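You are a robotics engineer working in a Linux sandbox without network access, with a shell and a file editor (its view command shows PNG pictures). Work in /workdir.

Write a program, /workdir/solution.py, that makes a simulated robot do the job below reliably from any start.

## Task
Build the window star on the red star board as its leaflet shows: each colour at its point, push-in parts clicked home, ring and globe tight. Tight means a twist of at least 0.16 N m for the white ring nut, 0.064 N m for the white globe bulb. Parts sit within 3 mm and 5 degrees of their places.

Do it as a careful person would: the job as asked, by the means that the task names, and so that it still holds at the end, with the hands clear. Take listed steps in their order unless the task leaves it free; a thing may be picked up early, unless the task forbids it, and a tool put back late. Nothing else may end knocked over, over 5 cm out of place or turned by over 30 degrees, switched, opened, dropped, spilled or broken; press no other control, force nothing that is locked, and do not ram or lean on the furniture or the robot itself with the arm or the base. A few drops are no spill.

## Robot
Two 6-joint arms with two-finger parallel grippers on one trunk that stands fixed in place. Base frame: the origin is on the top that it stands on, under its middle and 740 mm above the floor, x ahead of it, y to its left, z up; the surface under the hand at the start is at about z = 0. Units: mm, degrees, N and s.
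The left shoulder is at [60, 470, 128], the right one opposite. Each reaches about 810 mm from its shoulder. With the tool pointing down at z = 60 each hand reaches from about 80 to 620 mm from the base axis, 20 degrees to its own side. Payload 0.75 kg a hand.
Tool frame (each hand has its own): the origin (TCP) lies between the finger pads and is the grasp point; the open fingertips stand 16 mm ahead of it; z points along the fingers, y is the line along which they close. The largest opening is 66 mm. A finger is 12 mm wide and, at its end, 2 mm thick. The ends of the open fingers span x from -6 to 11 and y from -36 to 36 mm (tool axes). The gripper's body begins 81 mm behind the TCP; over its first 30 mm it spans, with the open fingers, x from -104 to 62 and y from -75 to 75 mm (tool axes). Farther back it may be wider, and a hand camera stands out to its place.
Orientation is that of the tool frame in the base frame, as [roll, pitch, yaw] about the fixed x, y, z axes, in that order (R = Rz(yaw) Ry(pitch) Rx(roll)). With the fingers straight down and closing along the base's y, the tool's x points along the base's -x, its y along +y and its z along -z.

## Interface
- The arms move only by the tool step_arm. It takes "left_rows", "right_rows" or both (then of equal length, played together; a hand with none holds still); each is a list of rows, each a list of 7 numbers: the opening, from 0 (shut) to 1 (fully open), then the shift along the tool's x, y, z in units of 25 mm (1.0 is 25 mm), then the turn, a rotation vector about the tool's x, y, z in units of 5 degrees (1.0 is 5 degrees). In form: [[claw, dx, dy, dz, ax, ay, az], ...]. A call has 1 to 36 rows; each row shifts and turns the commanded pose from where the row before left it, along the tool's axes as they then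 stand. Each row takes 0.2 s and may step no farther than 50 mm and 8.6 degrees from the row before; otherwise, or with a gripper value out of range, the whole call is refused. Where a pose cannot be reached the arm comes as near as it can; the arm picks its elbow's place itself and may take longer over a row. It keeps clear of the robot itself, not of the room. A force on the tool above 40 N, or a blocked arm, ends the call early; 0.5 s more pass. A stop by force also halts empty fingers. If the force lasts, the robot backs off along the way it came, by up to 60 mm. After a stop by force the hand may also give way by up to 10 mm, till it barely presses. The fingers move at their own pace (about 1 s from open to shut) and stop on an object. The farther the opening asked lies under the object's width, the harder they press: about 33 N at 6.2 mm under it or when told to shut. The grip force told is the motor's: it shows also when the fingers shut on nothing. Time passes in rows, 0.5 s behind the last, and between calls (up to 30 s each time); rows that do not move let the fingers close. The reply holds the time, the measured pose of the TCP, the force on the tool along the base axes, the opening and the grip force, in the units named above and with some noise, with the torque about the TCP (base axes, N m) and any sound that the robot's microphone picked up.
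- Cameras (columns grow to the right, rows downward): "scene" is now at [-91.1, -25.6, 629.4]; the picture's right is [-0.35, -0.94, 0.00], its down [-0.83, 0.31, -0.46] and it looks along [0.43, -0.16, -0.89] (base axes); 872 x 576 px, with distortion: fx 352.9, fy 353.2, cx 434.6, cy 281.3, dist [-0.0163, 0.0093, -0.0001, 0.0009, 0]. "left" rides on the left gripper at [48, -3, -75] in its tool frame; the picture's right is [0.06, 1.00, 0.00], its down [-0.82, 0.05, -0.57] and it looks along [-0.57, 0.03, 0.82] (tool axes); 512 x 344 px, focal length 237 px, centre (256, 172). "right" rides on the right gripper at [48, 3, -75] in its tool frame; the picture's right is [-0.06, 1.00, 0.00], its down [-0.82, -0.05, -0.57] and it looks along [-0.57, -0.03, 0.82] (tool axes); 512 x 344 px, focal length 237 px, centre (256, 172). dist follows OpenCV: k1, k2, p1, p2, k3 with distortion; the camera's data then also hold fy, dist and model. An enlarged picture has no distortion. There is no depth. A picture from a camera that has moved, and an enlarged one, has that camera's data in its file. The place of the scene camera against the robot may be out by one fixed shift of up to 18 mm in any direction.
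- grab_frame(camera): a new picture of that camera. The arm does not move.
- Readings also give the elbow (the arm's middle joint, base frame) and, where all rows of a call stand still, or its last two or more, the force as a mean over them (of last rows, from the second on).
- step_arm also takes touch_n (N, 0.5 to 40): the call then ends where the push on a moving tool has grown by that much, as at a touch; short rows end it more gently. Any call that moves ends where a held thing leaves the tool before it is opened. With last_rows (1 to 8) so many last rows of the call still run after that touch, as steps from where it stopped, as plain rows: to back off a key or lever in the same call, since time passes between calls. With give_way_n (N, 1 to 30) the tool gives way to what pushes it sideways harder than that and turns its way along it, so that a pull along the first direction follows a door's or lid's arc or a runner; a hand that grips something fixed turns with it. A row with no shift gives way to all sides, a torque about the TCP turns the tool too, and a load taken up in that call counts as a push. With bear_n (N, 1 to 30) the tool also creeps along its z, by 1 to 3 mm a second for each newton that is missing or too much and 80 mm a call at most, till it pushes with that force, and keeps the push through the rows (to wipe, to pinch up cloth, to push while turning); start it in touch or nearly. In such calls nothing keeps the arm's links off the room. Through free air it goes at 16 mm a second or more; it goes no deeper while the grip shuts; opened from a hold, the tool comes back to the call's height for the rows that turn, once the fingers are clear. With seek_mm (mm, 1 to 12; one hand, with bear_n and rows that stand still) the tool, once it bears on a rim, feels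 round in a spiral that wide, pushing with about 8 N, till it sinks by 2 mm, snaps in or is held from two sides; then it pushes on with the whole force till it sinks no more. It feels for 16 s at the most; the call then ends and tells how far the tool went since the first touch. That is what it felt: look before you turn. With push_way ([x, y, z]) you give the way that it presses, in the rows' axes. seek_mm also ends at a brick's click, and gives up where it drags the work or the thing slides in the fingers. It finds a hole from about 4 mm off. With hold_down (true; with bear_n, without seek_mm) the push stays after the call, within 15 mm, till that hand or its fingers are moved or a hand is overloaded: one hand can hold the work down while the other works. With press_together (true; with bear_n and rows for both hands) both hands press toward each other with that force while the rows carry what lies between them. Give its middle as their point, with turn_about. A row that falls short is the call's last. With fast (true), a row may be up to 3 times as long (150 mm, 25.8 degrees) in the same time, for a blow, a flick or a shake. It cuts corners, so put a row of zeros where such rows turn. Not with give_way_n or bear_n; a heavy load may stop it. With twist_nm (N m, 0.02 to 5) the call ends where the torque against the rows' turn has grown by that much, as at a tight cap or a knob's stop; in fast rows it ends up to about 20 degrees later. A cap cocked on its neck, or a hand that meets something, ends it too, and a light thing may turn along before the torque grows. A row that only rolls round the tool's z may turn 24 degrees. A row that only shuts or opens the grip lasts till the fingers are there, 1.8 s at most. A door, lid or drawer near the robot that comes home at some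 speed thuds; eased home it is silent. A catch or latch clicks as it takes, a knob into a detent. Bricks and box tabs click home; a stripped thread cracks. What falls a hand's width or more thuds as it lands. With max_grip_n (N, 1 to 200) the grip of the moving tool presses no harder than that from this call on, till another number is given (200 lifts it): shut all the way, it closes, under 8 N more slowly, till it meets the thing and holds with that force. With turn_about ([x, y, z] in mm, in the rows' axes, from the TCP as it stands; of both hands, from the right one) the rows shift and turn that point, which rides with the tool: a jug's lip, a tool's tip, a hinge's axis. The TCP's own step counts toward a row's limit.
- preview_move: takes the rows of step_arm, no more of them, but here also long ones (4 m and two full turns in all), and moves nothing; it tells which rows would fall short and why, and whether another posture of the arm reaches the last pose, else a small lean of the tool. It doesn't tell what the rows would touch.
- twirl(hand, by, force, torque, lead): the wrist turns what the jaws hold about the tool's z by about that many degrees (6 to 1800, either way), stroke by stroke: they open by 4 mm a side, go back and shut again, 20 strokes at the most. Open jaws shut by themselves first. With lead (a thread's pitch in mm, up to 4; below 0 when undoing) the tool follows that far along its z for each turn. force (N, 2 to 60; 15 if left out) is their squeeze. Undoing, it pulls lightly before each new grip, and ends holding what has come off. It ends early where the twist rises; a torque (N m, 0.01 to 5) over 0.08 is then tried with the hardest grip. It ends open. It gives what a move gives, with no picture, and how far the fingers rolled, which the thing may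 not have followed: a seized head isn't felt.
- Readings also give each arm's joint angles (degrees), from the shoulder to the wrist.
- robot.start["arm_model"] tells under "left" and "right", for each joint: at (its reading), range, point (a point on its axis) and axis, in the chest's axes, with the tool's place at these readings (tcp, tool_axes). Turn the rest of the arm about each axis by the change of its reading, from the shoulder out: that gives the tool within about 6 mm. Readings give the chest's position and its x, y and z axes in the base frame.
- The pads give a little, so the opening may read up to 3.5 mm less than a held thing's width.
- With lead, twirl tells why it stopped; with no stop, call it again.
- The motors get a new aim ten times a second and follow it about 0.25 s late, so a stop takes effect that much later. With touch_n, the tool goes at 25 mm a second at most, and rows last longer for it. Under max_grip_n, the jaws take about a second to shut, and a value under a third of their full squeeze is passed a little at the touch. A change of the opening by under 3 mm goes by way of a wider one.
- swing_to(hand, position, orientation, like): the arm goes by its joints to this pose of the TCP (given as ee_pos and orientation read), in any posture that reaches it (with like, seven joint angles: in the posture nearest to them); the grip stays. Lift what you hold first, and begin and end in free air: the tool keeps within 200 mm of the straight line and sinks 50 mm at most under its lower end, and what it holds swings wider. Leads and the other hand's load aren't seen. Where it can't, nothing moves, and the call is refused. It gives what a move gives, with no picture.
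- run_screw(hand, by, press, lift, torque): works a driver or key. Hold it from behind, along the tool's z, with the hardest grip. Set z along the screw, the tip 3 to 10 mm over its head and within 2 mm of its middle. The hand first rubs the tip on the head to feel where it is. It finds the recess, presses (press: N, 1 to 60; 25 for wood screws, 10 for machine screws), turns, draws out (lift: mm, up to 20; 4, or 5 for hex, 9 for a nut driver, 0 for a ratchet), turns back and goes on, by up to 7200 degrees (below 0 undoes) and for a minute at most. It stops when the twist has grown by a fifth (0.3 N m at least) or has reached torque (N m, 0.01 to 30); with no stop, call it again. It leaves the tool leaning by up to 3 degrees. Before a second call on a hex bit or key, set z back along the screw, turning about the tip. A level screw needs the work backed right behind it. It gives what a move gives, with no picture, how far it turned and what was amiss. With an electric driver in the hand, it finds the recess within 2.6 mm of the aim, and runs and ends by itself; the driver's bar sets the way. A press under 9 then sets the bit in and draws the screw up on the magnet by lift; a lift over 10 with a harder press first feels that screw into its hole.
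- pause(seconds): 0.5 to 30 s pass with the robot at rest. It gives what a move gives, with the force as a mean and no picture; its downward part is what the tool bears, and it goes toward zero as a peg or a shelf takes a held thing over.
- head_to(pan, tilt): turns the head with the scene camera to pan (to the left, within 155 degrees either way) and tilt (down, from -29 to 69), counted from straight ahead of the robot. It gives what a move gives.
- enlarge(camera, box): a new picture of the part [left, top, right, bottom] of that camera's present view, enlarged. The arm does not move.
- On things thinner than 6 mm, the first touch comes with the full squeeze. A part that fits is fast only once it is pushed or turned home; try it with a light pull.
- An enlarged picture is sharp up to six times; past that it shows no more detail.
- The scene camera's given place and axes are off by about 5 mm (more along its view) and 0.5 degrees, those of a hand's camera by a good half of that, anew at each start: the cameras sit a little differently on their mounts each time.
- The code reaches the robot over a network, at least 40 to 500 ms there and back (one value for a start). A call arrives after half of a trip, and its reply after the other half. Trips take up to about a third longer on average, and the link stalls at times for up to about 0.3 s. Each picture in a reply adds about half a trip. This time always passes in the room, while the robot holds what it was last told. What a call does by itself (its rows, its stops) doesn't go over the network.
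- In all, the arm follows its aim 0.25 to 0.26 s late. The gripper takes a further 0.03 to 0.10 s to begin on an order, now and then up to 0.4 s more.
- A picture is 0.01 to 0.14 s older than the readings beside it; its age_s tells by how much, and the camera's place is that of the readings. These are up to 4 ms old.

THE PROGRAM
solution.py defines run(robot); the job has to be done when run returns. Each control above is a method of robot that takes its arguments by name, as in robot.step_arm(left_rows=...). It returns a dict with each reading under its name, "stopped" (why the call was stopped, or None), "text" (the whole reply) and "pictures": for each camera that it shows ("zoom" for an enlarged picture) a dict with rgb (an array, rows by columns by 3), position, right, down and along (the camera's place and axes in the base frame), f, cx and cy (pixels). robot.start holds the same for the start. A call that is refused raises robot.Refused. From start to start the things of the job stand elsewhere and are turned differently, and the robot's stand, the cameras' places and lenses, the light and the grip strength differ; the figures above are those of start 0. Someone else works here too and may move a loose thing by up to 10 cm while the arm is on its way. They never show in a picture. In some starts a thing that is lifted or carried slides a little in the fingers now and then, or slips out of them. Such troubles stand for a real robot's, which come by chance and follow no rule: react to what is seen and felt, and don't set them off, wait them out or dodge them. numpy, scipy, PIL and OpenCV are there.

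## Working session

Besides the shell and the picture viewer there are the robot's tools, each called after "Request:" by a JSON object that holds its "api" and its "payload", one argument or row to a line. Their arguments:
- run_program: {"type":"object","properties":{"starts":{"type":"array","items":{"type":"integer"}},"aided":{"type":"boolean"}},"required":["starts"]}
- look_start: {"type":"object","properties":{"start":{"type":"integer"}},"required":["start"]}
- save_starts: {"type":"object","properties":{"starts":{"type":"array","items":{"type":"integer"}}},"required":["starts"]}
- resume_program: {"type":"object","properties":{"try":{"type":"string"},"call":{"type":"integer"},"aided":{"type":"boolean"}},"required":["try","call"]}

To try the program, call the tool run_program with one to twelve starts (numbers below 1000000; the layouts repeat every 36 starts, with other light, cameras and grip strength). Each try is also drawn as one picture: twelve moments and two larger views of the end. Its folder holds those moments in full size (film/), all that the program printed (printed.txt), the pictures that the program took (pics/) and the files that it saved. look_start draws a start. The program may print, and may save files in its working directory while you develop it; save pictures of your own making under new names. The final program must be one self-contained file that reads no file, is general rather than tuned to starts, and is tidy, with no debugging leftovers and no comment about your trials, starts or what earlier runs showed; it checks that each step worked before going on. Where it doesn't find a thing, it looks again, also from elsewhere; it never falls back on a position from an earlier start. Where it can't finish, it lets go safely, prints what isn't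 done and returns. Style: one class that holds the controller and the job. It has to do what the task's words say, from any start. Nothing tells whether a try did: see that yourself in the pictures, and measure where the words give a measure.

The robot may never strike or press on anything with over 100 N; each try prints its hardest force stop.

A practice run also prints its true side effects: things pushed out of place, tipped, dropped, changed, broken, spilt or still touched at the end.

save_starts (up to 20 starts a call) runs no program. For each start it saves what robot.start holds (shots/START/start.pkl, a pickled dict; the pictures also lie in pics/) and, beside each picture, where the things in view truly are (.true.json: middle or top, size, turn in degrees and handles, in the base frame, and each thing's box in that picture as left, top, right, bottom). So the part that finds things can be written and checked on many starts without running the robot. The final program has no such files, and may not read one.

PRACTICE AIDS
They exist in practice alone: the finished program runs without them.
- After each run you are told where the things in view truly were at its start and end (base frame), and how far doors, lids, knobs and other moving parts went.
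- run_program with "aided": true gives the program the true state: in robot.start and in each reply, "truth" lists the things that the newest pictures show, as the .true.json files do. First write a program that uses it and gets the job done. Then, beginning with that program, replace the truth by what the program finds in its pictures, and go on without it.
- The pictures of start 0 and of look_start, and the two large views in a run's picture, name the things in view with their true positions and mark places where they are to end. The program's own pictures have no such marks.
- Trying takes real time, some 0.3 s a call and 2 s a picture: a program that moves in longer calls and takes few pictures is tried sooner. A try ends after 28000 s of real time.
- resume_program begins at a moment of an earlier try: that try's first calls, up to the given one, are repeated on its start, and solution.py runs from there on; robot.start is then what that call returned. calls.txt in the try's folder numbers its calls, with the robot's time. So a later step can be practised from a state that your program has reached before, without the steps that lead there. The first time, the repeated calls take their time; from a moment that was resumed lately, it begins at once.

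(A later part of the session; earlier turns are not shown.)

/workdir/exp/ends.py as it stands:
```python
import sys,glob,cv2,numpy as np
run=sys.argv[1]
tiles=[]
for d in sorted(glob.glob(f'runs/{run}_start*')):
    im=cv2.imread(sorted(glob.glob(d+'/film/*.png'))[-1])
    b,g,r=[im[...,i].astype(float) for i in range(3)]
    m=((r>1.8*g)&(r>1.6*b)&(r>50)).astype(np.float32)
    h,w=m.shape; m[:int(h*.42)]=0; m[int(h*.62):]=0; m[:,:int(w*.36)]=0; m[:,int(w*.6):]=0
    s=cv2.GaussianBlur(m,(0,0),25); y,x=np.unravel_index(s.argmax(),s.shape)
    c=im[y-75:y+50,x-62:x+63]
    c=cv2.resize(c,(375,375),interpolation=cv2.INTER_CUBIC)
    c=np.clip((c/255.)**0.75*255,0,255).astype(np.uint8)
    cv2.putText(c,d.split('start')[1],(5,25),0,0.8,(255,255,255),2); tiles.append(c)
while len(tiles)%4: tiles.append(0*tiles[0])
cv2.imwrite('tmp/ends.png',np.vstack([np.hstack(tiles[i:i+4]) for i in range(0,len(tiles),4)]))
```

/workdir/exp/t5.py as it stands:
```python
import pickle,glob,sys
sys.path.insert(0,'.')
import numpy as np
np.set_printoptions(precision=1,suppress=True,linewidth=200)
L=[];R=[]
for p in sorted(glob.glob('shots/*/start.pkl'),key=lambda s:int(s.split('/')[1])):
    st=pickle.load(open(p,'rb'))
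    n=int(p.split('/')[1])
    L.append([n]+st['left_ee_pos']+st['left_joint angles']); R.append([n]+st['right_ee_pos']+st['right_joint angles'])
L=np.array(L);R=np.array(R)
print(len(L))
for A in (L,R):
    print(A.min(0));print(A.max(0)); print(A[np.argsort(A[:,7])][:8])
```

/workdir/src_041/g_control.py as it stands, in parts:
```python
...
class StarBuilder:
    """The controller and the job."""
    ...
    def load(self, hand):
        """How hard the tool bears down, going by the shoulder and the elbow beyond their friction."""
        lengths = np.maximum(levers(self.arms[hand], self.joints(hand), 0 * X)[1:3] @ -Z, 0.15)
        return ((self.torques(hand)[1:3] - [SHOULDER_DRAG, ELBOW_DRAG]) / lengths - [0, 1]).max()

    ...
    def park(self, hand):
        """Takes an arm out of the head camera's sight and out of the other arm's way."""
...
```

Request:
{"api": "resume_program", "payload": {
  "try": "042_start165",
  "call": 895
}}

```text
start 165: the program ran to its end; ended at 1302 s after 23 calls; force stops 0; side effects: none; picture: runs/043_start165/film.png
truly, at the start (base frame, mm): gold star middle [331.0, 201.0, 19.0], turned -26.0 degrees; silver reflector cup middle [360.0, -417.0, 18.0], turned 85.0 degrees; silver reflector cup middle [181.0, -189.0, 7.0], turned -97.0 degrees; silver reflector cup middle [455.0, -548.0, 13.0], turned 171.0 degrees; silver reflector cup middle [393.0, -287.0, 18.0], turned -104.0 degrees; silver reflector cup middle [321.0, -324.0, 18.0], turned -65.0 degrees; glass fuse middle [238.0, -10.0, 14.0], turned -29.0 degrees; white lamp holder middle [445.0, -612.0, 17.0], turned -86.0 degrees; white ring nut middle [425.0, -403.0, 17.0], turned 74.0 degrees; white globe bulb middle [405.0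, -475.0, 41.0], turned -90.0 degrees; green lamp sleeve middle [259.0, -530.0, 31.0], turned 25.0 degrees; yellow push-in bulb middle [219.0, -459.0, 12.0], turned 77.0 degrees; green lamp sleeve middle [444.0, -256.0, 31.0], turned 144.0 degrees; red push-in bulb middle [295.0, -383.0, 38.0], turned -175.0 degrees; green lamp sleeve middle [319.0, -577.0, 20.0], turned -95.0 degrees; blue push-in bulb middle [456.0, -495.0, 38.0], turned -65.0 degrees
truly, at the end (base frame, mm): gold star middle [364.0, -79.0, 45.0], turned 53.0 degrees; silver reflector cup middle [314.0, -126.0, 48.0], turned 144.0 degrees; silver reflector cup middle [396.0, -16.0, 48.0], turned 83.0 degrees; silver reflector cup middle [394.0, -153.0, 48.0], turned -173.0 degrees; silver reflector cup middle [445.0, -86.0, 48.0], turned -128.0 degrees; silver reflector cup middle [316.0, -42.0, 48.0], turned -17.0 degrees; white lamp holder middle [373.0, -85.0, 48.0], turned -57.0 degrees; white ring nut middle [373.0, -85.0, 59.0], turned 72.0 degrees; white globe bulb middle [373.0, -85.0, 88.0], turned 174.0 degrees; green lamp sleeve middle [315.0, -42.0, 43.0], turned 96.0 degrees; yellow push-in bulb middle [445.0, -86.0, 78.0], turned 172.0 degrees; green lamp sleeve middle [445.0, -86.0, 43.0], turned 153.0 degrees; red push-in bulb middle [396.0, -17.0, 78.0], turned -138.0 degrees; green lamp sleeve middle [314.0, -126.0, 43.0], turned -96.0 degrees; blue push-in bulb middle [315.0, -42.0, 78.0], turned 20.0 degrees; green lamp sleeve middle [394.0, -154.0, 43.0], turned -50.0 degrees
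end of tightening (136.7, -0.01) 55.5
free [(137.2, 0.07), (138.5, 0.11), (139.9, 0.05), (141.3, 0.07), (142.4, 0.12)]
gripped (129.2, -0.03) 0.0
on [(130.5, 0.02), (131.6, 0.07), (133.0, 0.08), (134.3, 0.13), (135.5, 0.1), (136.9, 0.06), (138.1, 0.06), (139.4, 0.06), (140.9, 0.09), (142.2, 0.07)]
```

```bash
cd /workdir && cp tmp/final_041.py solution.py && head -5 solution.py
```

```text
"""Builds the window star on the red star board.

The head camera finds the board and the parts. Each arm is then calibrated against the board with
its hand camera. Every part is looked at before it is gripped, measured in the fingers, set on its
place and looked at again. Lengths are in mm, angles in degrees, poses are 4 x 4 matrices.
```

```bash
cd /workdir && cat > solution.py <<'EOF'
def run(robot):
    def show(r):
        return (round(r["right_joint angles"][6], 1), r["right_moment"][2])
    def rolls(claw, deg, n):
        return [show(robot.step_arm(right_rows=[[claw, 0, 0, 0, 0, 0, deg / 5]] + 3 * [[claw, 0, 0, 0, 0, 0, 0]])) for _ in range(n)]
    top = robot.start["right_ee_pos"]
    r = robot.step_arm(right_rows=4 * [[0.84, 0, 0, 0.4, 0, 0, 0]])
    while top[2] - r["right_ee_pos"][2] < 42:
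        r = robot.step_arm(right_rows=[[0.84, 0, 0, 0.08, 0, 0, 0]])
    print(top, r["right_ee_pos"])
    print("free", rolls(0.84, 1.3, 6))
    robot.step_arm(right_rows=[[0, 0, 0, 0, 0, 0, 0]], max_grip_n=10)
    r = robot.step_arm(right_rows=[[0, 0, 0, 0, 0, 0, 0]], max_grip_n=200)
    print("gripped", show(r), r["right_gripper_width"])
    print("on", rolls(0, 1.3, 4))
    robot.step_arm(right_rows=[[0.84, 0, 0, 0, 0, 0, 0]])
    robot.step_arm(right_rows=3 * [[0.84, 0, 0, -1, 0, 0, 0]])
EOF
```

```text
(no output)
```

Request:
{"api": "resume_program", "payload": {
  "try": "042_start165",
  "call": 895
}}

```text
start 165: the program ran to its end; ended at 1299 s after 23 calls; force stops 0; side effects: none; picture: runs/044_start165/film.png
truly, at the start (base frame, mm): gold star middle [331.0, 201.0, 19.0], turned -26.0 degrees; silver reflector cup middle [360.0, -417.0, 18.0], turned 85.0 degrees; silver reflector cup middle [181.0, -189.0, 7.0], turned -97.0 degrees; silver reflector cup middle [455.0, -548.0, 13.0], turned 171.0 degrees; silver reflector cup middle [393.0, -287.0, 18.0], turned -104.0 degrees; silver reflector cup middle [321.0, -324.0, 18.0], turned -65.0 degrees; glass fuse middle [238.0, -10.0, 14.0], turned -29.0 degrees; white lamp holder middle [445.0, -612.0, 17.0], turned -86.0 degrees; white ring nut middle [425.0, -403.0, 17.0], turned 74.0 degrees; white globe bulb middle [405.0, -475.0, 41.0], turned -90.0 degrees; green lamp sleeve middle [259.0, -530.0, 31.0], turned 25.0 degrees; yellow push-in bulb middle [219.0, -459.0, 12.0], turned 77.0 degrees; green lamp sleeve middle [444.0, -256.0, 31.0], turned 144.0 degrees; red push-in bulb middle [295.0, -383.0, 38.0], turned -175.0 degrees; green lamp sleeve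 middle [319.0, -577.0, 20.0], turned -95.0 degrees; blue push-in bulb middle [456.0, -495.0, 38.0], turned -65.0 degrees
truly, at the end (base frame, mm): gold star middle [364.0, -79.0, 45.0], turned 53.0 degrees; silver reflector cup middle [314.0, -127.0, 48.0], turned 145.0 degrees; silver reflector cup middle [395.0, -17.0, 48.0], turned 82.0 degrees; silver reflector cup middle [394.0, -154.0, 48.0], turned -172.0 degrees; silver reflector cup middle [444.0, -86.0, 48.0], turned -128.0 degrees; silver reflector cup middle [314.0, -43.0, 49.0], turned -16.0 degrees; white lamp holder middle [373.0, -85.0, 48.0], turned -56.0 degrees; white ring nut middle [373.0, -85.0, 59.0], turned 72.0 degrees; white globe bulb middle [373.0, -85.0, 88.0], turned 174.0 degrees; green lamp sleeve middle [315.0, -42.0, 43.0], turned 97.0 degrees; yellow push-in bulb middle [444.0, -86.0, 78.0], turned 173.0 degrees; green lamp sleeve middle [444.0, -86.0, 43.0], turned 154.0 degrees; red push-in bulb middle [395.0, -17.0, 78.0], turned -138.0 degrees; green lamp sleeve middle [314.0, -127.0, 43.0], turned -96.0 degrees; blue push-in bulb middle [315.0, -42.0, 78.0], turned 21.0 degrees; green lamp sleeve middle [394.0, -154.0, 43.0], turned -50.0 degrees
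[357.9, -78.1, 135.8] [358.1, -75.8, 92.8]
free [(137.0, 0.07), (138.4, 0.1), (139.4, 0.18), (141.0, 0.14), (142.0, 0.19), (143.6, 0.16)]
gripped (143.5, 0.29) 34.0
on [(143.6, 0.66), (144.6, 1.01), (145.6, 0.94), (147.2, 0.96)]
```

```bash
cd /workdir && cp solution.py exp/twist_check.py && cp tmp/final_041.py solution.py && head -3 solution.py
```

```text
"""Builds the window star on the red star board.

The head camera finds the board and the parts. Each arm is then calibrated against the board with
```

Request:
{"api": "save_starts", "payload": {
  "starts": [2000,2001,2002,2003,2004,2005,2006,2007,2008,2009,2010,2011,2012,2013,2014,2015,2016,2017,2018,2019]
}}

```text
shots/2000: start.pkl, pics/000_scene.true.json, pics/000_right.true.json, pics/000_left.true.json
shots/2001: start.pkl, pics/000_scene.true.json, pics/000_right.true.json, pics/000_left.true.json
shots/2002: start.pkl, pics/000_scene.true.json, pics/000_right.true.json, pics/000_left.true.json
shots/2003: start.pkl, pics/000_scene.true.json, pics/000_right.true.json, pics/000_left.true.json
shots/2004: start.pkl, pics/000_scene.true.json, pics/000_right.true.json, pics/000_left.true.json
shots/2005: start.pkl, pics/000_scene.true.json, pics/000_right.true.json, pics/000_left.true.json
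shots/2006: start.pkl, pics/000_scene.true.json, pics/000_right.true.json, pics/000_left.true.json
shots/2007: start.pkl, pics/000_scene.true.json, pics/000_right.true.json, pics/000_left.true.json
shots/2008: start.pkl, pics/000_scene.true.json, pics/000_right.true.json, pics/000_left.true.json
shots/2009: start.pkl, pics/000_scene.true.json, pics/000_right.true.json, pics/000_left.true.json
shots/2010: start.pkl, pics/000_scene.true.json, pics/000_right.true.json, pics/000_left.true.json
shots/2011: start.pkl, pics/000_scene.true.json, pics/000_right.true.json, pics/000_left.true.json
shots/2012: start.pkl, pics/000_scene.true.json, pics/000_right.true.json, pics/000_left.true.json
shots/2013: start.pkl, pics/000_scene.true.json, pics/000_right.true.json, pics/000_left.true.json
shots/2014: start.pkl, pics/000_scene.true.json, pics/000_right.true.json, pics/000_left.true.json
shots/2015: start.pkl, pics/000_scene.true.json, pics/000_right.true.json, pics/000_left.true.json
shots/2016: start.pkl, pics/000_scene.true.json, pics/000_right.true.json, pics/000_left.true.json
shots/2017: start.pkl, pics/000_scene.true.json, pics/000_right.true.json, pics/000_left.true.json
shots/2018: start.pkl, pics/000_scene.true.json, pics/000_right.true.json, pics/000_left.true.json
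shots/2019: start.pkl, pics/000_scene.true.json, pics/000_right.true.json, pics/000_left.true.json
```

Request:
{"api": "save_starts", "payload": {
  "starts": [2020,2021,2022,2023,2024,2025,2026,2027,2028,2029,2030,2031,2032,2033,2034,2035,500003,700011,900027,999999]
}}

```text
shots/2020: start.pkl, pics/000_scene.true.json, pics/000_right.true.json, pics/000_left.true.json
shots/2021: start.pkl, pics/000_scene.true.json, pics/000_right.true.json, pics/000_left.true.json
shots/2022: start.pkl, pics/000_scene.true.json, pics/000_right.true.json, pics/000_left.true.json
shots/2023: start.pkl, pics/000_scene.true.json, pics/000_right.true.json, pics/000_left.true.json
shots/2024: start.pkl, pics/000_scene.true.json, pics/000_right.true.json, pics/000_left.true.json
shots/2025: start.pkl, pics/000_scene.true.json, pics/000_right.true.json, pics/000_left.true.json
shots/2026: start.pkl, pics/000_scene.true.json, pics/000_right.true.json, pics/000_left.true.json
shots/2027: start.pkl, pics/000_scene.true.json, pics/000_right.true.json, pics/000_left.true.json
shots/2028: start.pkl, pics/000_scene.true.json, pics/000_right.true.json, pics/000_left.true.json
shots/2029: start.pkl, pics/000_scene.true.json, pics/000_right.true.json, pics/000_left.true.json
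shots/2030: start.pkl, pics/000_scene.true.json, pics/000_right.true.json, pics/000_left.true.json
shots/2031: start.pkl, pics/000_scene.true.json, pics/000_right.true.json, pics/000_left.true.json
shots/2032: start.pkl, pics/000_scene.true.json, pics/000_right.true.json, pics/000_left.true.json
shots/2033: start.pkl, pics/000_scene.true.json, pics/000_right.true.json, pics/000_left.true.json
shots/2034: start.pkl, pics/000_scene.true.json, pics/000_right.true.json, pics/000_left.true.json
shots/2035: start.pkl, pics/000_scene.true.json, pics/000_right.true.json, pics/000_left.true.json
shots/500003: start.pkl, pics/000_scene.true.json, pics/000_right.true.json, pics/000_left.true.json
shots/700011: start.pkl, pics/000_scene.true.json, pics/000_right.true.json, pics/000_left.true.json
shots/900027: start.pkl, pics/000_scene.true.json, pics/000_right.true.json, pics/000_left.true.json
shots/999999: start.pkl, pics/000_scene.true.json, pics/000_right.true.json, pics/000_left.true.json
```

```bash
cd /workdir && python exp/t5.py && python - <<'EOF'
import pickle,glob,sys
import numpy as np
import solution as S
class R:
    class Refused(Exception): pass
    def step_arm(self,**k):
        rows=np.array(list(k.values())[0]); self.log.append((len(rows),np.linalg.norm(rows[:,1:4],axis=1).max()*25,np.linalg.norm(rows[:,4:],axis=1).max()*5)); return dict(self.start)
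logs=[];W=[]
for p in sorted(glob.glob('shots/*/start.pkl'),key=lambda s:int(s.split('/')[1])):
    r=R(); r.start=pickle.load(open(p,'rb')); r.log=logs
    b=S.StarBuilder(r)
    for h in b.arms: b.park(h)
    W.append([r.start['left_gripper_width'],r.start['right_gripper_width'],*r.start['head pan, tilt'],*r.start['chest position']])
print(len(W),np.max(logs,0),np.min(W,0),np.max(W,0))
EOF
```

```text
78
[  0.  287.   -5.4 201.7  -0.4  -3.9   0.   13.6  -0.2  85.4  -0.4]
[999999.     396.5    472.3    295.8     64.5     48.9      0.      99.4      0.1    118.8     64. ]
[[ 148.   287.5   -5.4  218.8   64.4   48.9    0.    13.6    0.1  118.8   63.9]
 [2035.   287.    -5.2  218.9   64.5   48.7    0.    14.     0.1  118.6   64. ]
 [ 159.   287.8   -5.1  219.2   64.4   48.5    0.    14.3    0.   118.3   63.9]
 [2010.   287.6   -5.3  218.1   64.4   48.6    0.    14.5    0.1  118.4   63.9]
 [2034.   287.4   -5.1  218.6   64.4   48.2    0.    15.2    0.1  118.    63.8]
 [2013.   287.7   -4.4  219.    64.3   47.5    0.    16.5    0.1  117.4   63.8]
 [   5.   288.2   -4.4  222.2   64.3   46.6    0.    17.5    0.   116.5   63.9]
 [ 171.   287.5   -3.3  218.3   64.3   46.1    0.    19.3    0.1  116.1   63.7]]
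[   0.   239.8 -505.7  242.9   -7.6  -28.6    0.    79.1   -0.1   92.8   -7.5]
[999999.     386.    -281.4    352.2     37.1     -5.1      0.     114.1      0.2    115.      36.9]
[[ 157.   328.1 -489.   350.8   -4.   -12.     0.    79.1   -0.1  113.9   -4.1]
 [2000.   278.5 -313.5  349.5   35.7  -12.1    0.    79.5    0.   113.7   35.6]
 [2029.   378.2 -457.   312.3    2.4   -5.1    0.    79.7   -0.1  106.5    2.3]
 [   4.   277.6 -313.6  343.7   35.7  -12.7    0.    81.3   -0.1  112.5   35.6]
 [  16.   289.1 -304.   331.7   36.   -10.7    0.    81.7   -0.1  110.    35.9]
 [  12.   339.9 -479.5  331.4   -1.9  -11.3    0.    82.4   -0.1  109.9   -2. ]
 [2007.   315.4 -403.2  340.6   14.8  -13.6    0.    82.8   -0.1  111.9   14.6]
 [   7.   274.  -316.9  340.3   35.6  -13.8    0.    83.     0.   111.8   35.4]]
78 [21.         40.68679627  1.6126267 ] [ 65.9  65.9 -24.4  44.4  -0.2  -0.2 127.8] [ 66.1  66.1  -4.5  66.2   0.2   0.2 128.3]
```

```bash
cd /workdir && cmp solution.py tmp/final_041.py && echo same
```

```text
same
```

Request:
{"api": "run_program", "payload": {
  "starts": [1031,1032,1033,1034,1035,1036,1037,1038,1039,1040,1041,1042]
}}

```text
start 1031: the program ran to its end; ended at 1129 s after 862 calls; force stops 0; side effects: none; picture: runs/047_start1031/film.png
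truly, at the start (base frame, mm): gold star middle [404.0, 210.0, 19.0], turned -90.0 degrees; silver reflector cup middle [185.0, -523.0, 7.0], turned -22.0 degrees; silver reflector cup middle [507.0, -555.0, 7.0], turned -31.0 degrees; silver reflector cup middle [416.0, -336.0, 18.0], turned -120.0 degrees; silver reflector cup middle [197.0, -378.0, 7.0], turned -117.0 degrees; silver reflector cup middle [458.0, -430.0, 18.0], turned 103.0 degrees; glass fuse middle [242.0, 189.0, 14.0], turned 37.0 degrees; white lamp holder middle [272.0, -569.0, 25.0], turned 19.0 degrees; white ring nut middle [275.0, -423.0, 17.0], turned -73.0 degrees; white globe bulb middle [302.0, -505.0, 41.0], turned 60.0 degrees; green lamp sleeve middle [177.0, -210.0, 20.0], turned -15.0 degrees; yellow push-in bulb middle [400.0, -565.0, 27.0], turned 75.0 degrees; green lamp sleeve middle [371.0, -523.0, 31.0], turned -166.0 degrees; red push-in bulb middle [240.0, -134.0, 38.0], turned -46.0 degrees; green lamp sleeve middle [219.0, -436.0, 20.0], turned 70.0 degrees; blue push-in bulb middle [334.0, -450.0, 38.0], turned -70.0 degrees
truly, at the end (base frame, mm): gold star middle [377.0, -75.0, 45.0], turned -20.0 degrees; silver reflector cup middle [394.0, -153.0, 48.0], turned 110.0 degrees; silver reflector cup middle [316.0, -41.0, 48.0], turned 176.0 degrees; silver reflector cup middle [445.0, -86.0, 48.0], turned -144.0 degrees; silver reflector cup middle [313.0, -126.0, 48.0], turned -153.0 degrees; silver reflector cup middle [397.0, -17.0, 48.0], turned 146.0 degrees; white lamp holder middle [373.0, -85.0, 48.0], turned 4.0 degrees; white ring nut middle [373.0, -85.0, 59.0], turned -71.0 degrees; white globe bulb middle [373.0, -85.0, 87.0], turned 8.0 degrees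; green lamp sleeve middle [397.0, -17.0, 43.0], turned -28.0 degrees; yellow push-in bulb middle [445.0, -86.0, 78.0], turned -92.0 degrees; green lamp sleeve middle [314.0, -126.0, 43.0], turned -95.0 degrees; red push-in bulb middle [397.0, -17.0, 78.0], turned -57.0 degrees; green lamp sleeve middle [394.0, -154.0, 43.0], turned 89.0 degrees; blue push-in bulb middle [316.0, -41.0, 78.0], turned 28.0 degrees; green lamp sleeve middle [445.0, -86.0, 43.0], turned 26.0 degrees
blue bulb: the part is not where it was.
The star is built.

start 1032: the program ran to its end; ended at 1190 s after 881 calls; force stops 0; side effects: none; picture: runs/047_start1032/film.png
truly, at the start (base frame, mm): gold star middle [404.0, 210.0, 19.0], turned -90.0 degrees; silver reflector cup middle [207.0, -279.0, 7.0], turned -152.0 degrees; silver reflector cup middle [217.0, -427.0, 7.0], turned -34.0 degrees; silver reflector cup middle [422.0, -564.0, 7.0], turned 18.0 degrees; silver reflector cup middle [443.0, -470.0, 18.0], turned 178.0 degrees; silver reflector cup middle [201.0, -139.0, 7.0], turned 10.0 degrees; glass fuse middle [221.0, 82.0, 3.0], turned 112.0 degrees; white lamp holder middle [337.0, -362.0, 36.0], turned 150.0 degrees; white ring nut middle [286.0, -591.0, 6.0], turned 65.0 degrees; white globe bulb middle [198.0, -502.0, 30.0], turned 79.0 degrees; green lamp sleeve middle [188.0, -10.0, 20.0], turned -99.0 degrees; yellow push-in bulb middle [486.0, -554.0, 27.0], turned -152.0 degrees; green lamp sleeve middle [320.0, -486.0, 31.0], turned 42.0 degrees; red push-in bulb middle [447.0, -310.0, 38.0], turned 160.0 degrees; green lamp sleeve middle [180.0, -348.0, 20.0], turned 121.0 degrees; blue push-in bulb middle [403.0, -358.0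, 38.0], turned 167.0 degrees
truly, at the end (base frame, mm): gold star middle [377.0, -75.0, 45.0], turned -19.0 degrees; silver reflector cup middle [397.0, -17.0, 48.0], turned -146.0 degrees; silver reflector cup middle [395.0, -153.0, 48.0], turned 62.0 degrees; silver reflector cup middle [315.0, -126.0, 48.0], turned -77.0 degrees; silver reflector cup middle [316.0, -42.0, 48.0], turned -36.0 degrees; silver reflector cup middle [445.0, -85.0, 48.0], turned 118.0 degrees; white lamp holder middle [373.0, -85.0, 48.0], turned 174.0 degrees; white ring nut middle [373.0, -85.0, 59.0], turned 133.0 degrees; white globe bulb middle [373.0, -85.0, 87.0], turned 115.0 degrees; green lamp sleeve middle [397.0, -17.0, 43.0], turned -124.0 degrees; yellow push-in bulb middle [445.0, -86.0, 78.0], turned -93.0 degrees; green lamp sleeve middle [394.0, -154.0, 43.0], turned 89.0 degrees; red push-in bulb middle [397.0, -17.0, 78.0], turned -166.0 degrees; green lamp sleeve middle [314.0, -126.0, 43.0], turned 119.0 degrees; blue push-in bulb middle [316.0, -42.0, 78.0], turned -127.0 degrees; green lamp sleeve middle [445.0, -86.0, 43.0], turned 177.0 degrees
The star is built.

start 1033: the program ran to its end; ended at 1207 s after 934 calls; force stops 0; side effects: none; picture: runs/047_start1033/film.png
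truly, at the start (base frame, mm): gold star middle [404.0, 210.0, 19.0], turned -90.0 degrees; silver reflector cup middle [224.0, 19.0, 13.0], turned -56.0 degrees; silver reflector cup middle [196.0, -96.0, 7.0], turned 4.0 degrees; silver reflector cup middle [259.0, -248.0, 18.0], turned 170.0 degrees; silver reflector cup middle [441.0, -468.0, 18.0], turned 46.0 degrees; silver reflector cup middle [324.0, -240.0, 18.0], turned -166.0 degrees; glass fuse middle [195.0, 124.0, 3.0], turned -140.0 degrees; white lamp holder middle [340.0, -400.0, 36.0], turned 21.0 degrees; white ring nut middle [317.0, -557.0, 11.0], turned -75.0 degrees; white globe bulb middle [418.0, -541.0, 30.0], turned 56.0 degrees; green lamp sleeve middle [240.0, -165.0, 31.0], turned -151.0 degrees; yellow push-in bulb middle [219.0, -344.0, 27.0], turned -107.0 degrees; green lamp sleeve middle [270.0, -396.0, 31.0], turned -138.0 degrees; red push-in bulb middle [242.0, -115.0, 38.0], turned -1.0 degrees; green lamp sleeve middle [347.0, -308.0, 31.0], turned -171.0 degrees; blue push-in bulb middle [215.0, -541.0, 27.0], turned -12.0 degrees
truly, at the end (base frame, mm): gold star middle [385.0, -86.0, 45.0], turned -91.0 degrees; silver reflector cup middle [394.0, -153.0, 48.0], turned 50.0 degrees; silver reflector cup middle [396.0, -16.0, 48.0], turned 73.0 degrees; silver reflector cup middle [315.0, -43.0, 48.0], turned -95.0 degrees; silver reflector cup middle [314.0, -127.0, 48.0], turned 58.0 degrees; silver reflector cup middle [445.0, -85.0, 48.0], turned 159.0 degrees; white lamp holder middle [373.0, -85.0, 48.0], turned 56.0 degrees; white ring nut middle [373.0, -85.0, 59.0], turned -36.0 degrees; white globe bulb middle [373.0, -85.0, 87.0], turned -43.0 degrees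; green lamp sleeve middle [445.0, -86.0, 43.0], turned -177.0 degrees; yellow push-in bulb middle [445.0, -86.0, 78.0], turned -119.0 degrees; green lamp sleeve middle [314.0, -127.0, 43.0], turned -115.0 degrees; red push-in bulb middle [396.0, -17.0, 78.0], turned -15.0 degrees; green lamp sleeve middle [396.0, -17.0, 43.0], turned -147.0 degrees; blue push-in bulb middle [315.0, -43.0, 78.0], turned -130.0 degrees; green lamp sleeve middle [395.0, -154.0, 43.0], turned -5.0 degrees
gold star: the part is not where it was.
The star is built.

start 1034: the program ran to its end; ended at 1266 s after 833 calls; force stops 0; side effects: none; picture: runs/047_start1034/film.png
truly, at the start (base frame, mm): gold star middle [367.0, 245.0, 19.0], turned -2.0 degrees; silver reflector cup middle [435.0, -428.0, 18.0], turned 45.0 degrees; silver reflector cup middle [176.0, -382.0, 7.0], turned 102.0 degrees; silver reflector cup middle [212.0, -443.0, 7.0], turned -151.0 degrees; silver reflector cup middle [347.0, -485.0, 18.0], turned -31.0 degrees; silver reflector cup middle [332.0, -315.0, 18.0], turned -111.0 degrees; glass fuse middle [490.0, 102.0, 14.0], turned -138.0 degrees; white lamp holder middle [248.0, -500.0, 36.0], turned 6.0 degrees; white ring nut middle [417.0, -290.0, 17.0], turned 7.0 degrees; white globe bulb middle [283.0, -239.0, 41.0], turned -88.0 degrees; green lamp sleeve middle [245.0, -550.0, 20.0], turned -32.0 degrees; yellow push-in bulb middle [457.0, -526.0, 38.0], turned 163.0 degrees; green lamp sleeve middle [342.0, -373.0, 31.0], turned -6.0 degrees; red push-in bulb middle [174.0, -199.0, 27.0], turned 75.0 degrees; green lamp sleeve middle [206.0, -363.0, 10.0], turned -92.0 degrees; blue push-in bulb middle [518.0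, -520.0, 38.0], turned -63.0 degrees
truly, at the end (base frame, mm): gold star middle [377.0, -96.0, 45.0], turned -163.0 degrees; silver reflector cup middle [397.0, -17.0, 48.0], turned 93.0 degrees; silver reflector cup middle [394.0, -154.0, 48.0], turned -174.0 degrees; silver reflector cup middle [316.0, -41.0, 48.0], turned 160.0 degrees; silver reflector cup middle [314.0, -126.0, 48.0], turned 4.0 degrees; silver reflector cup middle [445.0, -86.0, 48.0], turned -136.0 degrees; white lamp holder middle [373.0, -85.0, 48.0], turned 64.0 degrees; white ring nut middle [373.0, -85.0, 59.0], turned 3.0 degrees; white globe bulb middle [373.0, -85.0, 87.0], turned 114.0 degrees; green lamp sleeve middle [315.0, -42.0, 43.0], turned 25.0 degrees; yellow push-in bulb middle [445.0, -86.0, 78.0], turned -173.0 degrees; green lamp sleeve middle [445.0, -86.0, 43.0], turned 17.0 degrees; red push-in bulb middle [396.0, -17.0, 78.0], turned 63.0 degrees; green lamp sleeve middle [394.0, -154.0, 43.0], turned 154.0 degrees; blue push-in bulb middle [315.0, -42.0, 78.0], turned 8.0 degrees; green lamp sleeve middle [396.0, -17.0, 43.0], turned 6.0 degrees
green lamp sleeve: the part is not where it was.
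The star is built.

start 1035: the program ran to its end; ended at 1185 s after 944 calls; force stops 0; side effects: none; picture: runs/047_start1035/film.png
truly, at the start (base frame, mm): gold star middle [384.0, 147.0, 19.0], turned -2.0 degrees; silver reflector cup middle [228.0, -142.0, 14.0], turned 113.0 degrees; silver reflector cup middle [188.0, -557.0, 7.0], turned -42.0 degrees; silver reflector cup middle [199.0, -214.0, 7.0], turned 33.0 degrees; silver reflector cup middle [436.0, -551.0, 18.0], turned -179.0 degrees; silver reflector cup middle [240.0, -363.0, 18.0], turned 4.0 degrees; glass fuse middle [186.0, -85.0, 3.0], turned -4.0 degrees; white lamp holder middle [468.0, -618.0, 25.0], turned 15.0 degrees; white ring nut middle [340.0, -428.0, 17.0], turned 80.0 degrees; white globe bulb middle [428.0, -472.0, 41.0], turned 94.0 degrees; green lamp sleeve middle [180.0, -289.0, 20.0], turned 159.0 degrees; yellow push-in bulb middle [272.0, -473.0, 38.0], turned -70.0 degrees; green lamp sleeve middle [191.0, -382.0, 20.0], turned 81.0 degrees; red push-in bulb middle [509.0, -509.0, 38.0], turned 99.0 degrees; green lamp sleeve middle [239.0, -308.0, 31.0], turned -119.0 degrees; blue push-in bulb middle [504.0, -567.0, 38.0], turned -17.0 degrees
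truly, at the end (base frame, mm): gold star middle [383.0, -134.0, 45.0], turned -91.0 degrees; silver reflector cup middle [445.0, -135.0, 48.0], turned -67.0 degrees; silver reflector cup middle [394.0, -203.0, 48.0], turned 101.0 degrees; silver reflector cup middle [396.0, -67.0, 48.0], turned 44.0 degrees; silver reflector cup middle [314.0, -176.0, 48.0], turned -107.0 degrees; silver reflector cup middle [316.0, -92.0, 48.0], turned 110.0 degrees; white lamp holder middle [373.0, -135.0, 48.0], turned -2.0 degrees; white ring nut middle [373.0, -135.0, 59.0], turned 83.0 degrees; white globe bulb middle [373.0, -135.0, 87.0], turned -74.0 degrees; green lamp sleeve middle [315.0, -92.0, 43.0], turned 158.0 degrees; yellow push-in bulb middle [445.0, -136.0, 78.0], turned -33.0 degrees; green lamp sleeve middle [314.0, -176.0, 43.0], turned 80.0 degrees; red push-in bulb middle [396.0, -67.0, 78.0], turned 160.0 degrees; green lamp sleeve middle [396.0, -67.0, 43.0], turned -121.0 degrees; blue push-in bulb middle [315.0, -92.0, 78.0], turned 79.0 degrees; green lamp sleeve middle [394.0, -204.0, 43.0], turned 109.0 degrees
green lamp sleeve: the part is not where it was.
gold star: the part does not go home.
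The star is built.

start 1036: the program ran to its end; ended at 1138 s after 856 calls; force stops 0; side effects: none; picture: runs/047_start1036/film.png
truly, at the start (base frame, mm): gold star middle [404.0, 210.0, 19.0], turned -90.0 degrees; silver reflector cup middle [196.0, 2.0, 7.0], turned -152.0 degrees; silver reflector cup middle [194.0, -481.0, 7.0], turned -4.0 degrees; silver reflector cup middle [174.0, -154.0, 7.0], turned -58.0 degrees; silver reflector cup middle [243.0, -291.0, 18.0], turned -86.0 degrees; silver reflector cup middle [270.0, -459.0, 18.0], turned 121.0 degrees; glass fuse middle [264.0, 180.0, 14.0], turned -156.0 degrees; white lamp holder middle [185.0, -395.0, 25.0], turned 15.0 degrees; white ring nut middle [406.0, -409.0, 17.0], turned 19.0 degrees; white globe bulb middle [459.0, -264.0, 41.0], turned 172.0 degrees; green lamp sleeve middle [244.0, -170.0, 31.0], turned 5.0 degrees; yellow push-in bulb middle [344.0, -251.0, 38.0], turned 63.0 degrees; green lamp sleeve middle [333.0, -418.0, 31.0], turned 84.0 degrees; red push-in bulb middle [202.0, -76.0, 27.0], turned -94.0 degrees; green lamp sleeve middle [418.0, -574.0, 20.0], turned -114.0 degrees; blue push-in bulb middle [388.0, -499.0, 38.0], turned 6.0 degrees
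truly, at the end (base frame, mm): gold star middle [376.0, -74.0, 45.0], turned -19.0 degrees; silver reflector cup middle [445.0, -86.0, 48.0], turned 107.0 degrees; silver reflector cup middle [395.0, -154.0, 48.0], turned 92.0 degrees; silver reflector cup middle [397.0, -16.0, 48.0], turned -59.0 degrees; silver reflector cup middle [316.0, -41.0, 48.0], turned 9.0 degrees; silver reflector cup middle [315.0, -126.0, 48.0], turned 144.0 degrees; white lamp holder middle [373.0, -85.0, 48.0], turned 120.0 degrees; white ring nut middle [373.0, -85.0, 59.0], turned 36.0 degrees; white globe bulb middle [373.0, -85.0, 87.0], turned -1.0 degrees; green lamp sleeve middle [445.0, -86.0, 43.0], turned -46.0 degrees; yellow push-in bulb middle [445.0, -86.0, 78.0], turned 63.0 degrees; green lamp sleeve middle [396.0, -17.0, 43.0], turned 83.0 degrees; red push-in bulb middle [396.0, -17.0, 78.0], turned -106.0 degrees; green lamp sleeve middle [394.0, -154.0, 43.0], turned -141.0 degrees; blue push-in bulb middle [315.0, -42.0, 78.0], turned 57.0 degrees; green lamp sleeve middle [315.0, -42.0, 43.0], turned 129.0 degrees
The star is built.

start 1037: the program ran to its end; ended at 1079 s after 837 calls; force stops 0; side effects: none; picture: runs/047_start1037/film.png
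truly, at the start (base frame, mm): gold star middle [415.0, 243.0, 19.0], turned -88.0 degrees; silver reflector cup middle [335.0, -259.0, 18.0], turned -90.0 degrees; silver reflector cup middle [197.0, -286.0, 7.0], turned 8.0 degrees; silver reflector cup middle [399.0, -399.0, 18.0], turned 179.0 degrees; silver reflector cup middle [354.0, -483.0, 18.0], turned 46.0 degrees; silver reflector cup middle [198.0, -25.0, 7.0], turned 102.0 degrees; glass fuse middle [509.0, 63.0, 14.0], turned 112.0 degrees; white lamp holder middle [207.0, -523.0, 25.0], turned 30.0 degrees; white ring nut middle [434.0, -332.0, 17.0], turned -76.0 degrees; white globe bulb middle [332.0, -335.0, 41.0], turned 106.0 degrees; green lamp sleeve middle [226.0, -357.0, 20.0], turned -177.0 degrees; yellow push-in bulb middle [456.0, -574.0, 27.0], turned 96.0 degrees; green lamp sleeve middle [455.0, -423.0, 31.0], turned -178.0 degrees; red push-in bulb middle [252.0, -293.0, 38.0], turned -157.0 degrees; green lamp sleeve middle [199.0, -231.0, 20.0], turned -34.0 degrees; blue push-in bulb middle [299.0, -528.0, 38.0], turned -140.0 degrees
truly, at the end (base frame, mm): gold star middle [377.0, -96.0, 45.0], turned -164.0 degrees; silver reflector cup middle [446.0, -86.0, 48.0], turned 54.0 degrees; silver reflector cup middle [316.0, -41.0, 48.0], turned 141.0 degrees; silver reflector cup middle [314.0, -126.0, 48.0], turned -157.0 degrees; silver reflector cup middle [395.0, -153.0, 48.0], turned -86.0 degrees; silver reflector cup middle [397.0, -16.0, 48.0], turned 104.0 degrees; white lamp holder middle [373.0, -85.0, 48.0], turned 1.0 degrees; white ring nut middle [373.0, -85.0, 59.0], turned -89.0 degrees; white globe bulb middle [373.0, -85.0, 87.0], turned -14.0 degrees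; green lamp sleeve middle [396.0, -17.0, 43.0], turned -166.0 degrees; yellow push-in bulb middle [445.0, -86.0, 78.0], turned -107.0 degrees; green lamp sleeve middle [316.0, -42.0, 43.0], turned -130.0 degrees; red push-in bulb middle [396.0, -17.0, 78.0], turned -145.0 degrees; green lamp sleeve middle [445.0, -86.0, 43.0], turned -60.0 degrees; blue push-in bulb middle [316.0, -42.0, 78.0], turned -69.0 degrees; green lamp sleeve middle [314.0, -126.0, 43.0], turned 89.0 degrees
The star is built.

start 1038: the program ran to its end; ended at 1325 s after 891 calls; force stops 0; side effects: none; picture: runs/047_start1038/film.png
truly, at the start (base frame, mm): gold star middle [404.0, 210.0, 19.0], turned -90.0 degrees; silver reflector cup middle [367.0, -460.0, 18.0], turned 130.0 degrees; silver reflector cup middle [232.0, -509.0, 16.0], turned -106.0 degrees; silver reflector cup middle [175.0, -186.0, 7.0], turned -134.0 degrees; silver reflector cup middle [336.0, -392.0, 18.0], turned -75.0 degrees; silver reflector cup middle [245.0, -366.0, 18.0], turned -66.0 degrees; glass fuse middle [314.0, 64.0, 14.0], turned 42.0 degrees; white lamp holder middle [434.0, -400.0, 36.0], turned 93.0 degrees; white ring nut middle [405.0, -327.0, 17.0], turned -90.0 degrees; white globe bulb middle [298.0, -523.0, 41.0], turned 3.0 degrees; green lamp sleeve middle [392.0, -237.0, 31.0], turned -5.0 degrees; yellow push-in bulb middle [322.0, -569.0, 27.0], turned -141.0 degrees; green lamp sleeve middle [221.0, -28.0, 20.0], turned -32.0 degrees; red push-in bulb middle [188.0, -408.0, 27.0], turned -99.0 degrees; green lamp sleeve middle [184.0, -279.0, 20.0], turned -20.0 degrees; blue push-in bulb middle [239.0, -215.0, 38.0], turned -167.0 degrees
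truly, at the end (base frame, mm): gold star middle [376.0, -75.0, 45.0], turned -19.0 degrees; silver reflector cup middle [315.0, -126.0, 48.0], turned 166.0 degrees; silver reflector cup middle [394.0, -153.0, 48.0], turned 167.0 degrees; silver reflector cup middle [445.0, -86.0, 48.0], turned -50.0 degrees; silver reflector cup middle [396.0, -17.0, 48.0], turned -28.0 degrees; silver reflector cup middle [316.0, -42.0, 48.0], turned 55.0 degrees; white lamp holder middle [373.0, -85.0, 48.0], turned 126.0 degrees; white ring nut middle [373.0, -85.0, 59.0], turned -98.0 degrees; white globe bulb middle [373.0, -85.0, 87.0], turned -133.0 degrees; green lamp sleeve middle [445.0, -86.0, 43.0], turned -4.0 degrees; yellow push-in bulb middle [445.0, -86.0, 78.0], turned 4.0 degrees; green lamp sleeve middle [396.0, -17.0, 43.0], turned -45.0 degrees; red push-in bulb middle [396.0, -17.0, 78.0], turned 129.0 degrees; green lamp sleeve middle [394.0, -154.0, 43.0], turned -44.0 degrees; blue push-in bulb middle [315.0, -42.0, 78.0], turned -167.0 degrees; green lamp sleeve middle [315.0, -42.0, 43.0], turned 64.0 degrees
yellow bulb: the part is nowhere to be seen.
The star is built.

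start 1039: the program ran to its end; ended at 1150 s after 821 calls; force stops 0; side effects: none; picture: runs/047_start1039/film.png
truly, at the start (base frame, mm): gold star middle [404.0, 210.0, 19.0], turned -90.0 degrees; silver reflector cup middle [267.0, -560.0, 7.0], turned -149.0 degrees; silver reflector cup middle [373.0, -567.0, 7.0], turned -170.0 degrees; silver reflector cup middle [192.0, -313.0, 7.0], turned 163.0 degrees; silver reflector cup middle [367.0, -455.0, 18.0], turned 81.0 degrees; silver reflector cup middle [360.0, -256.0, 18.0], turned 54.0 degrees; glass fuse middle [472.0, 67.0, 14.0], turned -165.0 degrees; white lamp holder middle [325.0, -337.0, 36.0], turned 98.0 degrees; white ring nut middle [490.0, -547.0, 13.0], turned 15.0 degrees; white globe bulb middle [261.0, -297.0, 41.0], turned 13.0 degrees; green lamp sleeve middle [192.0, -95.0, 20.0], turned -45.0 degrees; yellow push-in bulb middle [428.0, -375.0, 38.0], turned -98.0 degrees; green lamp sleeve middle [213.0, -386.0, 20.0], turned -43.0 degrees; red push-in bulb middle [442.0, -280.0, 38.0], turned 109.0 degrees; green lamp sleeve middle [206.0, -174.0, 20.0], turned -77.0 degrees; blue push-in bulb middle [425.0, -338.0, 38.0], turned 63.0 degrees
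truly, at the end (base frame, mm): gold star middle [384.0, -85.0, 45.0], turned -92.0 degrees; silver reflector cup middle [314.0, -126.0, 48.0], turned -174.0 degrees; silver reflector cup middle [394.0, -154.0, 48.0], turned -121.0 degrees; silver reflector cup middle [396.0, -17.0, 48.0], turned -89.0 degrees; silver reflector cup middle [316.0, -42.0, 48.0], turned -135.0 degrees; silver reflector cup middle [445.0, -87.0, 48.0], turned 18.0 degrees; white lamp holder middle [373.0, -85.0, 48.0], turned 131.0 degrees; white ring nut middle [373.0, -85.0, 59.0], turned 24.0 degrees; white globe bulb middle [373.0, -85.0, 87.0], turned 3.0 degrees; green lamp sleeve middle [445.0, -86.0, 43.0], turned -70.0 degrees; yellow push-in bulb middle [445.0, -86.0, 78.0], turned -122.0 degrees; green lamp sleeve middle [314.0, -126.0, 43.0], turned -8.0 degrees; red push-in bulb middle [396.0, -17.0, 78.0], turned 110.0 degrees; green lamp sleeve middle [396.0, -17.0, 43.0], turned -91.0 degrees; blue push-in bulb middle [316.0, -42.0, 78.0], turned 99.0 degrees; green lamp sleeve middle [394.0, -154.0, 43.0], turned -44.0 degrees
The star is built.

start 1040: the program ran to its end; ended at 1173 s after 825 calls; force stops 0; side effects: none; picture: runs/047_start1040/film.png
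truly, at the start (base frame, mm): gold star middle [387.0, 237.0, 19.0], turned 176.0 degrees; silver reflector cup middle [225.0, -89.0, 13.0], turned 7.0 degrees; silver reflector cup middle [381.0, -372.0, 18.0], turned 176.0 degrees; silver reflector cup middle [322.0, -450.0, 18.0], turned -39.0 degrees; silver reflector cup middle [384.0, -270.0, 18.0], turned 148.0 degrees; silver reflector cup middle [201.0, -395.0, 7.0], turned 87.0 degrees; glass fuse middle [181.0, 45.0, 3.0], turned 157.0 degrees; white lamp holder middle [441.0, -352.0, 36.0], turned 139.0 degrees; white ring nut middle [315.0, -246.0, 17.0], turned 20.0 degrees; white globe bulb middle [432.0, -549.0, 30.0], turned -149.0 degrees; green lamp sleeve middle [452.0, -465.0, 31.0], turned 115.0 degrees; yellow push-in bulb middle [229.0, -289.0, 27.0], turned -37.0 degrees; green lamp sleeve middle [218.0, -239.0, 20.0], turned -13.0 degrees; red push-in bulb middle [392.0, -446.0, 38.0], turned 1.0 degrees; green lamp sleeve middle [244.0, -557.0, 20.0], turned 132.0 degrees; blue push-in bulb middle [508.0, -229.0, 38.0], turned 130.0 degrees
truly, at the end (base frame, mm): gold star middle [377.0, -75.0, 45.0], turned -19.0 degrees; silver reflector cup middle [394.0, -153.0, 48.0], turned -55.0 degrees; silver reflector cup middle [397.0, -17.0, 48.0], turned -124.0 degrees; silver reflector cup middle [314.0, -126.0, 48.0], turned -2.0 degrees; silver reflector cup middle [445.0, -86.0, 48.0], turned 123.0 degrees; silver reflector cup middle [316.0, -41.0, 48.0], turned 15.0 degrees; white lamp holder middle [373.0, -85.0, 48.0], turned 171.0 degrees; white ring nut middle [373.0, -85.0, 59.0], turned -1.0 degrees; white globe bulb middle [373.0, -85.0, 87.0], turned 124.0 degrees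; green lamp sleeve middle [396.0, -17.0, 43.0], turned 160.0 degrees; yellow push-in bulb middle [445.0, -86.0, 78.0], turned -49.0 degrees; green lamp sleeve middle [445.0, -86.0, 43.0], turned -75.0 degrees; red push-in bulb middle [396.0, -17.0, 78.0], turned 72.0 degrees; green lamp sleeve middle [394.0, -154.0, 43.0], turned 118.0 degrees; blue push-in bulb middle [315.0, -42.0, 78.0], turned 165.0 degrees; green lamp sleeve middle [315.0, -42.0, 43.0], turned -149.0 degrees
The star is built.

start 1041: the program ran to its end; ended at 1587 s after 975 calls; force stops 0; side effects: none; picture: runs/047_start1041/film.png
truly, at the start (base frame, mm): gold star middle [344.0, 203.0, 19.0], turned -108.0 degrees; silver reflector cup middle [177.0, -219.0, 7.0], turned 167.0 degrees; silver reflector cup middle [196.0, -410.0, 7.0], turned 97.0 degrees; silver reflector cup middle [274.0, -361.0, 18.0], turned -88.0 degrees; silver reflector cup middle [178.0, -555.0, 7.0], turned 170.0 degrees; silver reflector cup middle [405.0, -305.0, 18.0], turned -90.0 degrees; glass fuse middle [220.0, -90.0, 3.0], turned 55.0 degrees; white lamp holder middle [367.0, -647.0, 17.0], turned -23.0 degrees; white ring nut middle [404.0, -457.0, 17.0], turned 48.0 degrees; white globe bulb middle [437.0, -537.0, 41.0], turned 138.0 degrees; green lamp sleeve middle [288.0, -411.0, 31.0], turned -5.0 degrees; yellow push-in bulb middle [313.0, -298.0, 38.0], turned -170.0 degrees; green lamp sleeve middle [201.0, -155.0, 20.0], turned 119.0 degrees; red push-in bulb middle [515.0, -502.0, 38.0], turned -146.0 degrees; green lamp sleeve middle [215.0, -300.0, 20.0], turned -141.0 degrees; blue push-in bulb middle [463.0, -277.0, 38.0], turned -91.0 degrees
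truly, at the end (base frame, mm): gold star middle [364.0, -142.0, 45.0], turned 125.0 degrees; silver reflector cup middle [397.0, -66.0, 48.0], turned 180.0 degrees; silver reflector cup middle [314.0, -176.0, 48.0], turned 121.0 degrees; silver reflector cup middle [315.0, -91.0, 48.0], turned -144.0 degrees; silver reflector cup middle [394.0, -203.0, 48.0], turned -46.0 degrees; silver reflector cup middle [444.0, -137.0, 48.0], turned -109.0 degrees; white lamp holder middle [373.0, -135.0, 48.0], turned -57.0 degrees; white ring nut middle [373.0, -135.0, 59.0], turned 87.0 degrees; white globe bulb middle [373.0, -135.0, 87.0], turned 3.0 degrees; green lamp sleeve middle [315.0, -92.0, 43.0], turned 30.0 degrees; yellow push-in bulb middle [445.0, -136.0, 78.0], turned -158.0 degrees; green lamp sleeve middle [445.0, -136.0, 43.0], turned 95.0 degrees; red push-in bulb middle [396.0, -67.0, 78.0], turned -98.0 degrees; green lamp sleeve middle [396.0, -67.0, 43.0], turned -141.0 degrees; blue push-in bulb middle [315.0, -92.0, 78.0], turned -54.0 degrees; green lamp sleeve middle [394.0, -204.0, 43.0], turned 93.0 degrees
The star is built.

start 1042: the program ran to its end; ended at 1396 s after 987 calls; force stops 0; side effects: none; picture: runs/047_start1042/film.png
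truly, at the start (base frame, mm): gold star middle [339.0, 215.0, 19.0], turned -177.0 degrees; silver reflector cup middle [401.0, -240.0, 18.0], turned 14.0 degrees; silver reflector cup middle [208.0, -280.0, 7.0], turned -15.0 degrees; silver reflector cup middle [428.0, -416.0, 18.0], turned 144.0 degrees; silver reflector cup middle [227.0, -553.0, 7.0], turned 5.0 degrees; silver reflector cup middle [222.0, -401.0, 12.0], turned -110.0 degrees; glass fuse middle [160.0, -44.0, 3.0], turned -147.0 degrees; white lamp holder middle [168.0, -58.0, 17.0], turned -62.0 degrees; white ring nut middle [330.0, -423.0, 17.0], turned 132.0 degrees; white globe bulb middle [395.0, -315.0, 41.0], turned -8.0 degrees; green lamp sleeve middle [175.0, -22.0, 20.0], turned 140.0 degrees; yellow push-in bulb middle [452.0, -347.0, 38.0], turned 159.0 degrees; green lamp sleeve middle [334.0, -498.0, 31.0], turned 88.0 degrees; red push-in bulb middle [193.0, -185.0, 27.0], turned -168.0 degrees; green lamp sleeve middle [461.0, -548.0, 20.0], turned -21.0 degrees; blue push-in bulb middle [281.0, -520.0, 38.0], turned -8.0 degrees
truly, at the end (base frame, mm): gold star middle [377.0, -75.0, 45.0], turned -19.0 degrees; silver reflector cup middle [445.0, -86.0, 48.0], turned 122.0 degrees; silver reflector cup middle [396.0, -16.0, 48.0], turned -159.0 degrees; silver reflector cup middle [316.0, -41.0, 48.0], turned 119.0 degrees; silver reflector cup middle [314.0, -126.0, 48.0], turned 39.0 degrees; silver reflector cup middle [395.0, -153.0, 48.0], turned 0.0 degrees; white lamp holder middle [373.0, -85.0, 48.0], turned -165.0 degrees; white ring nut middle [373.0, -85.0, 59.0], turned 138.0 degrees; white globe bulb middle [373.0, -85.0, 87.0], turned 144.0 degrees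; green lamp sleeve middle [445.0, -86.0, 43.0], turned 35.0 degrees; yellow push-in bulb middle [445.0, -86.0, 78.0], turned -139.0 degrees; green lamp sleeve middle [315.0, -42.0, 43.0], turned 40.0 degrees; red push-in bulb middle [396.0, -17.0, 78.0], turned 179.0 degrees; green lamp sleeve middle [394.0, -154.0, 43.0], turned 2.0 degrees; blue push-in bulb middle [315.0, -42.0, 78.0], turned 64.0 degrees; green lamp sleeve middle [314.0, -126.0, 43.0], turned 5.0 degrees
glass fuse: the part is nowhere to be seen.
glass fuse: the part is nowhere to be seen.
The star is built.
```

```bash
cd /workdir && python exp/ends.py 047; cmp solution.py tmp/final_041.py && echo same; grep -n "#dev\|D\.\(note\|dump\|call\)\|open(\|truth\|pickle\|imwrite\|import " solution.py; grep -n "^class \|print(" solution.py; grep -n -i "start [0-9]\|trial\|earlier run\|TODO" solution.py; python -m pyflakes solution.py 2>&1 | head; cat runs/04[27]_start*/printed.txt | sort | uniq -c | sort -rn; grep -c -v "The star is built" runs/04[27]_start*/printed.txt | grep -v ":0" | wc -l
```

```text
same
7:import itertools
8:import math
9:import re
10:from collections import Counter
12:import cv2
13:import numpy as np
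14:from scipy.ndimage import gaussian_filter1d
1395:class StarBuilder:
2223:                    print(f"While freeing the {hand} hand: {trouble}.")
2251:                print(f"{NAMES[place['kind']]}: {trouble}.")
2268:            print(f"Stopped: {trouble}.")
2274:                print(f"The {hand} hand could not be parked: {trouble}.")
2278:            print("Not done: " + ", ".join(f"{count} {name}" for name, count in missing.items()) + ".")
2280:            print("The star is built.")
python3.13: No module named pyflakes
     24 The star is built.
      4 green lamp sleeve: the part is not where it was.
      2 yellow bulb: the part is nowhere to be seen.
      2 gold star: the part is not where it was.
      2 glass fuse: the part is nowhere to be seen.
      1 gold star: the part does not go home.
      1 gold star: the fingers did not close on the part.
      1 glass fuse: the part is not where it was.
      1 blue bulb: the part is not where it was.
12
```

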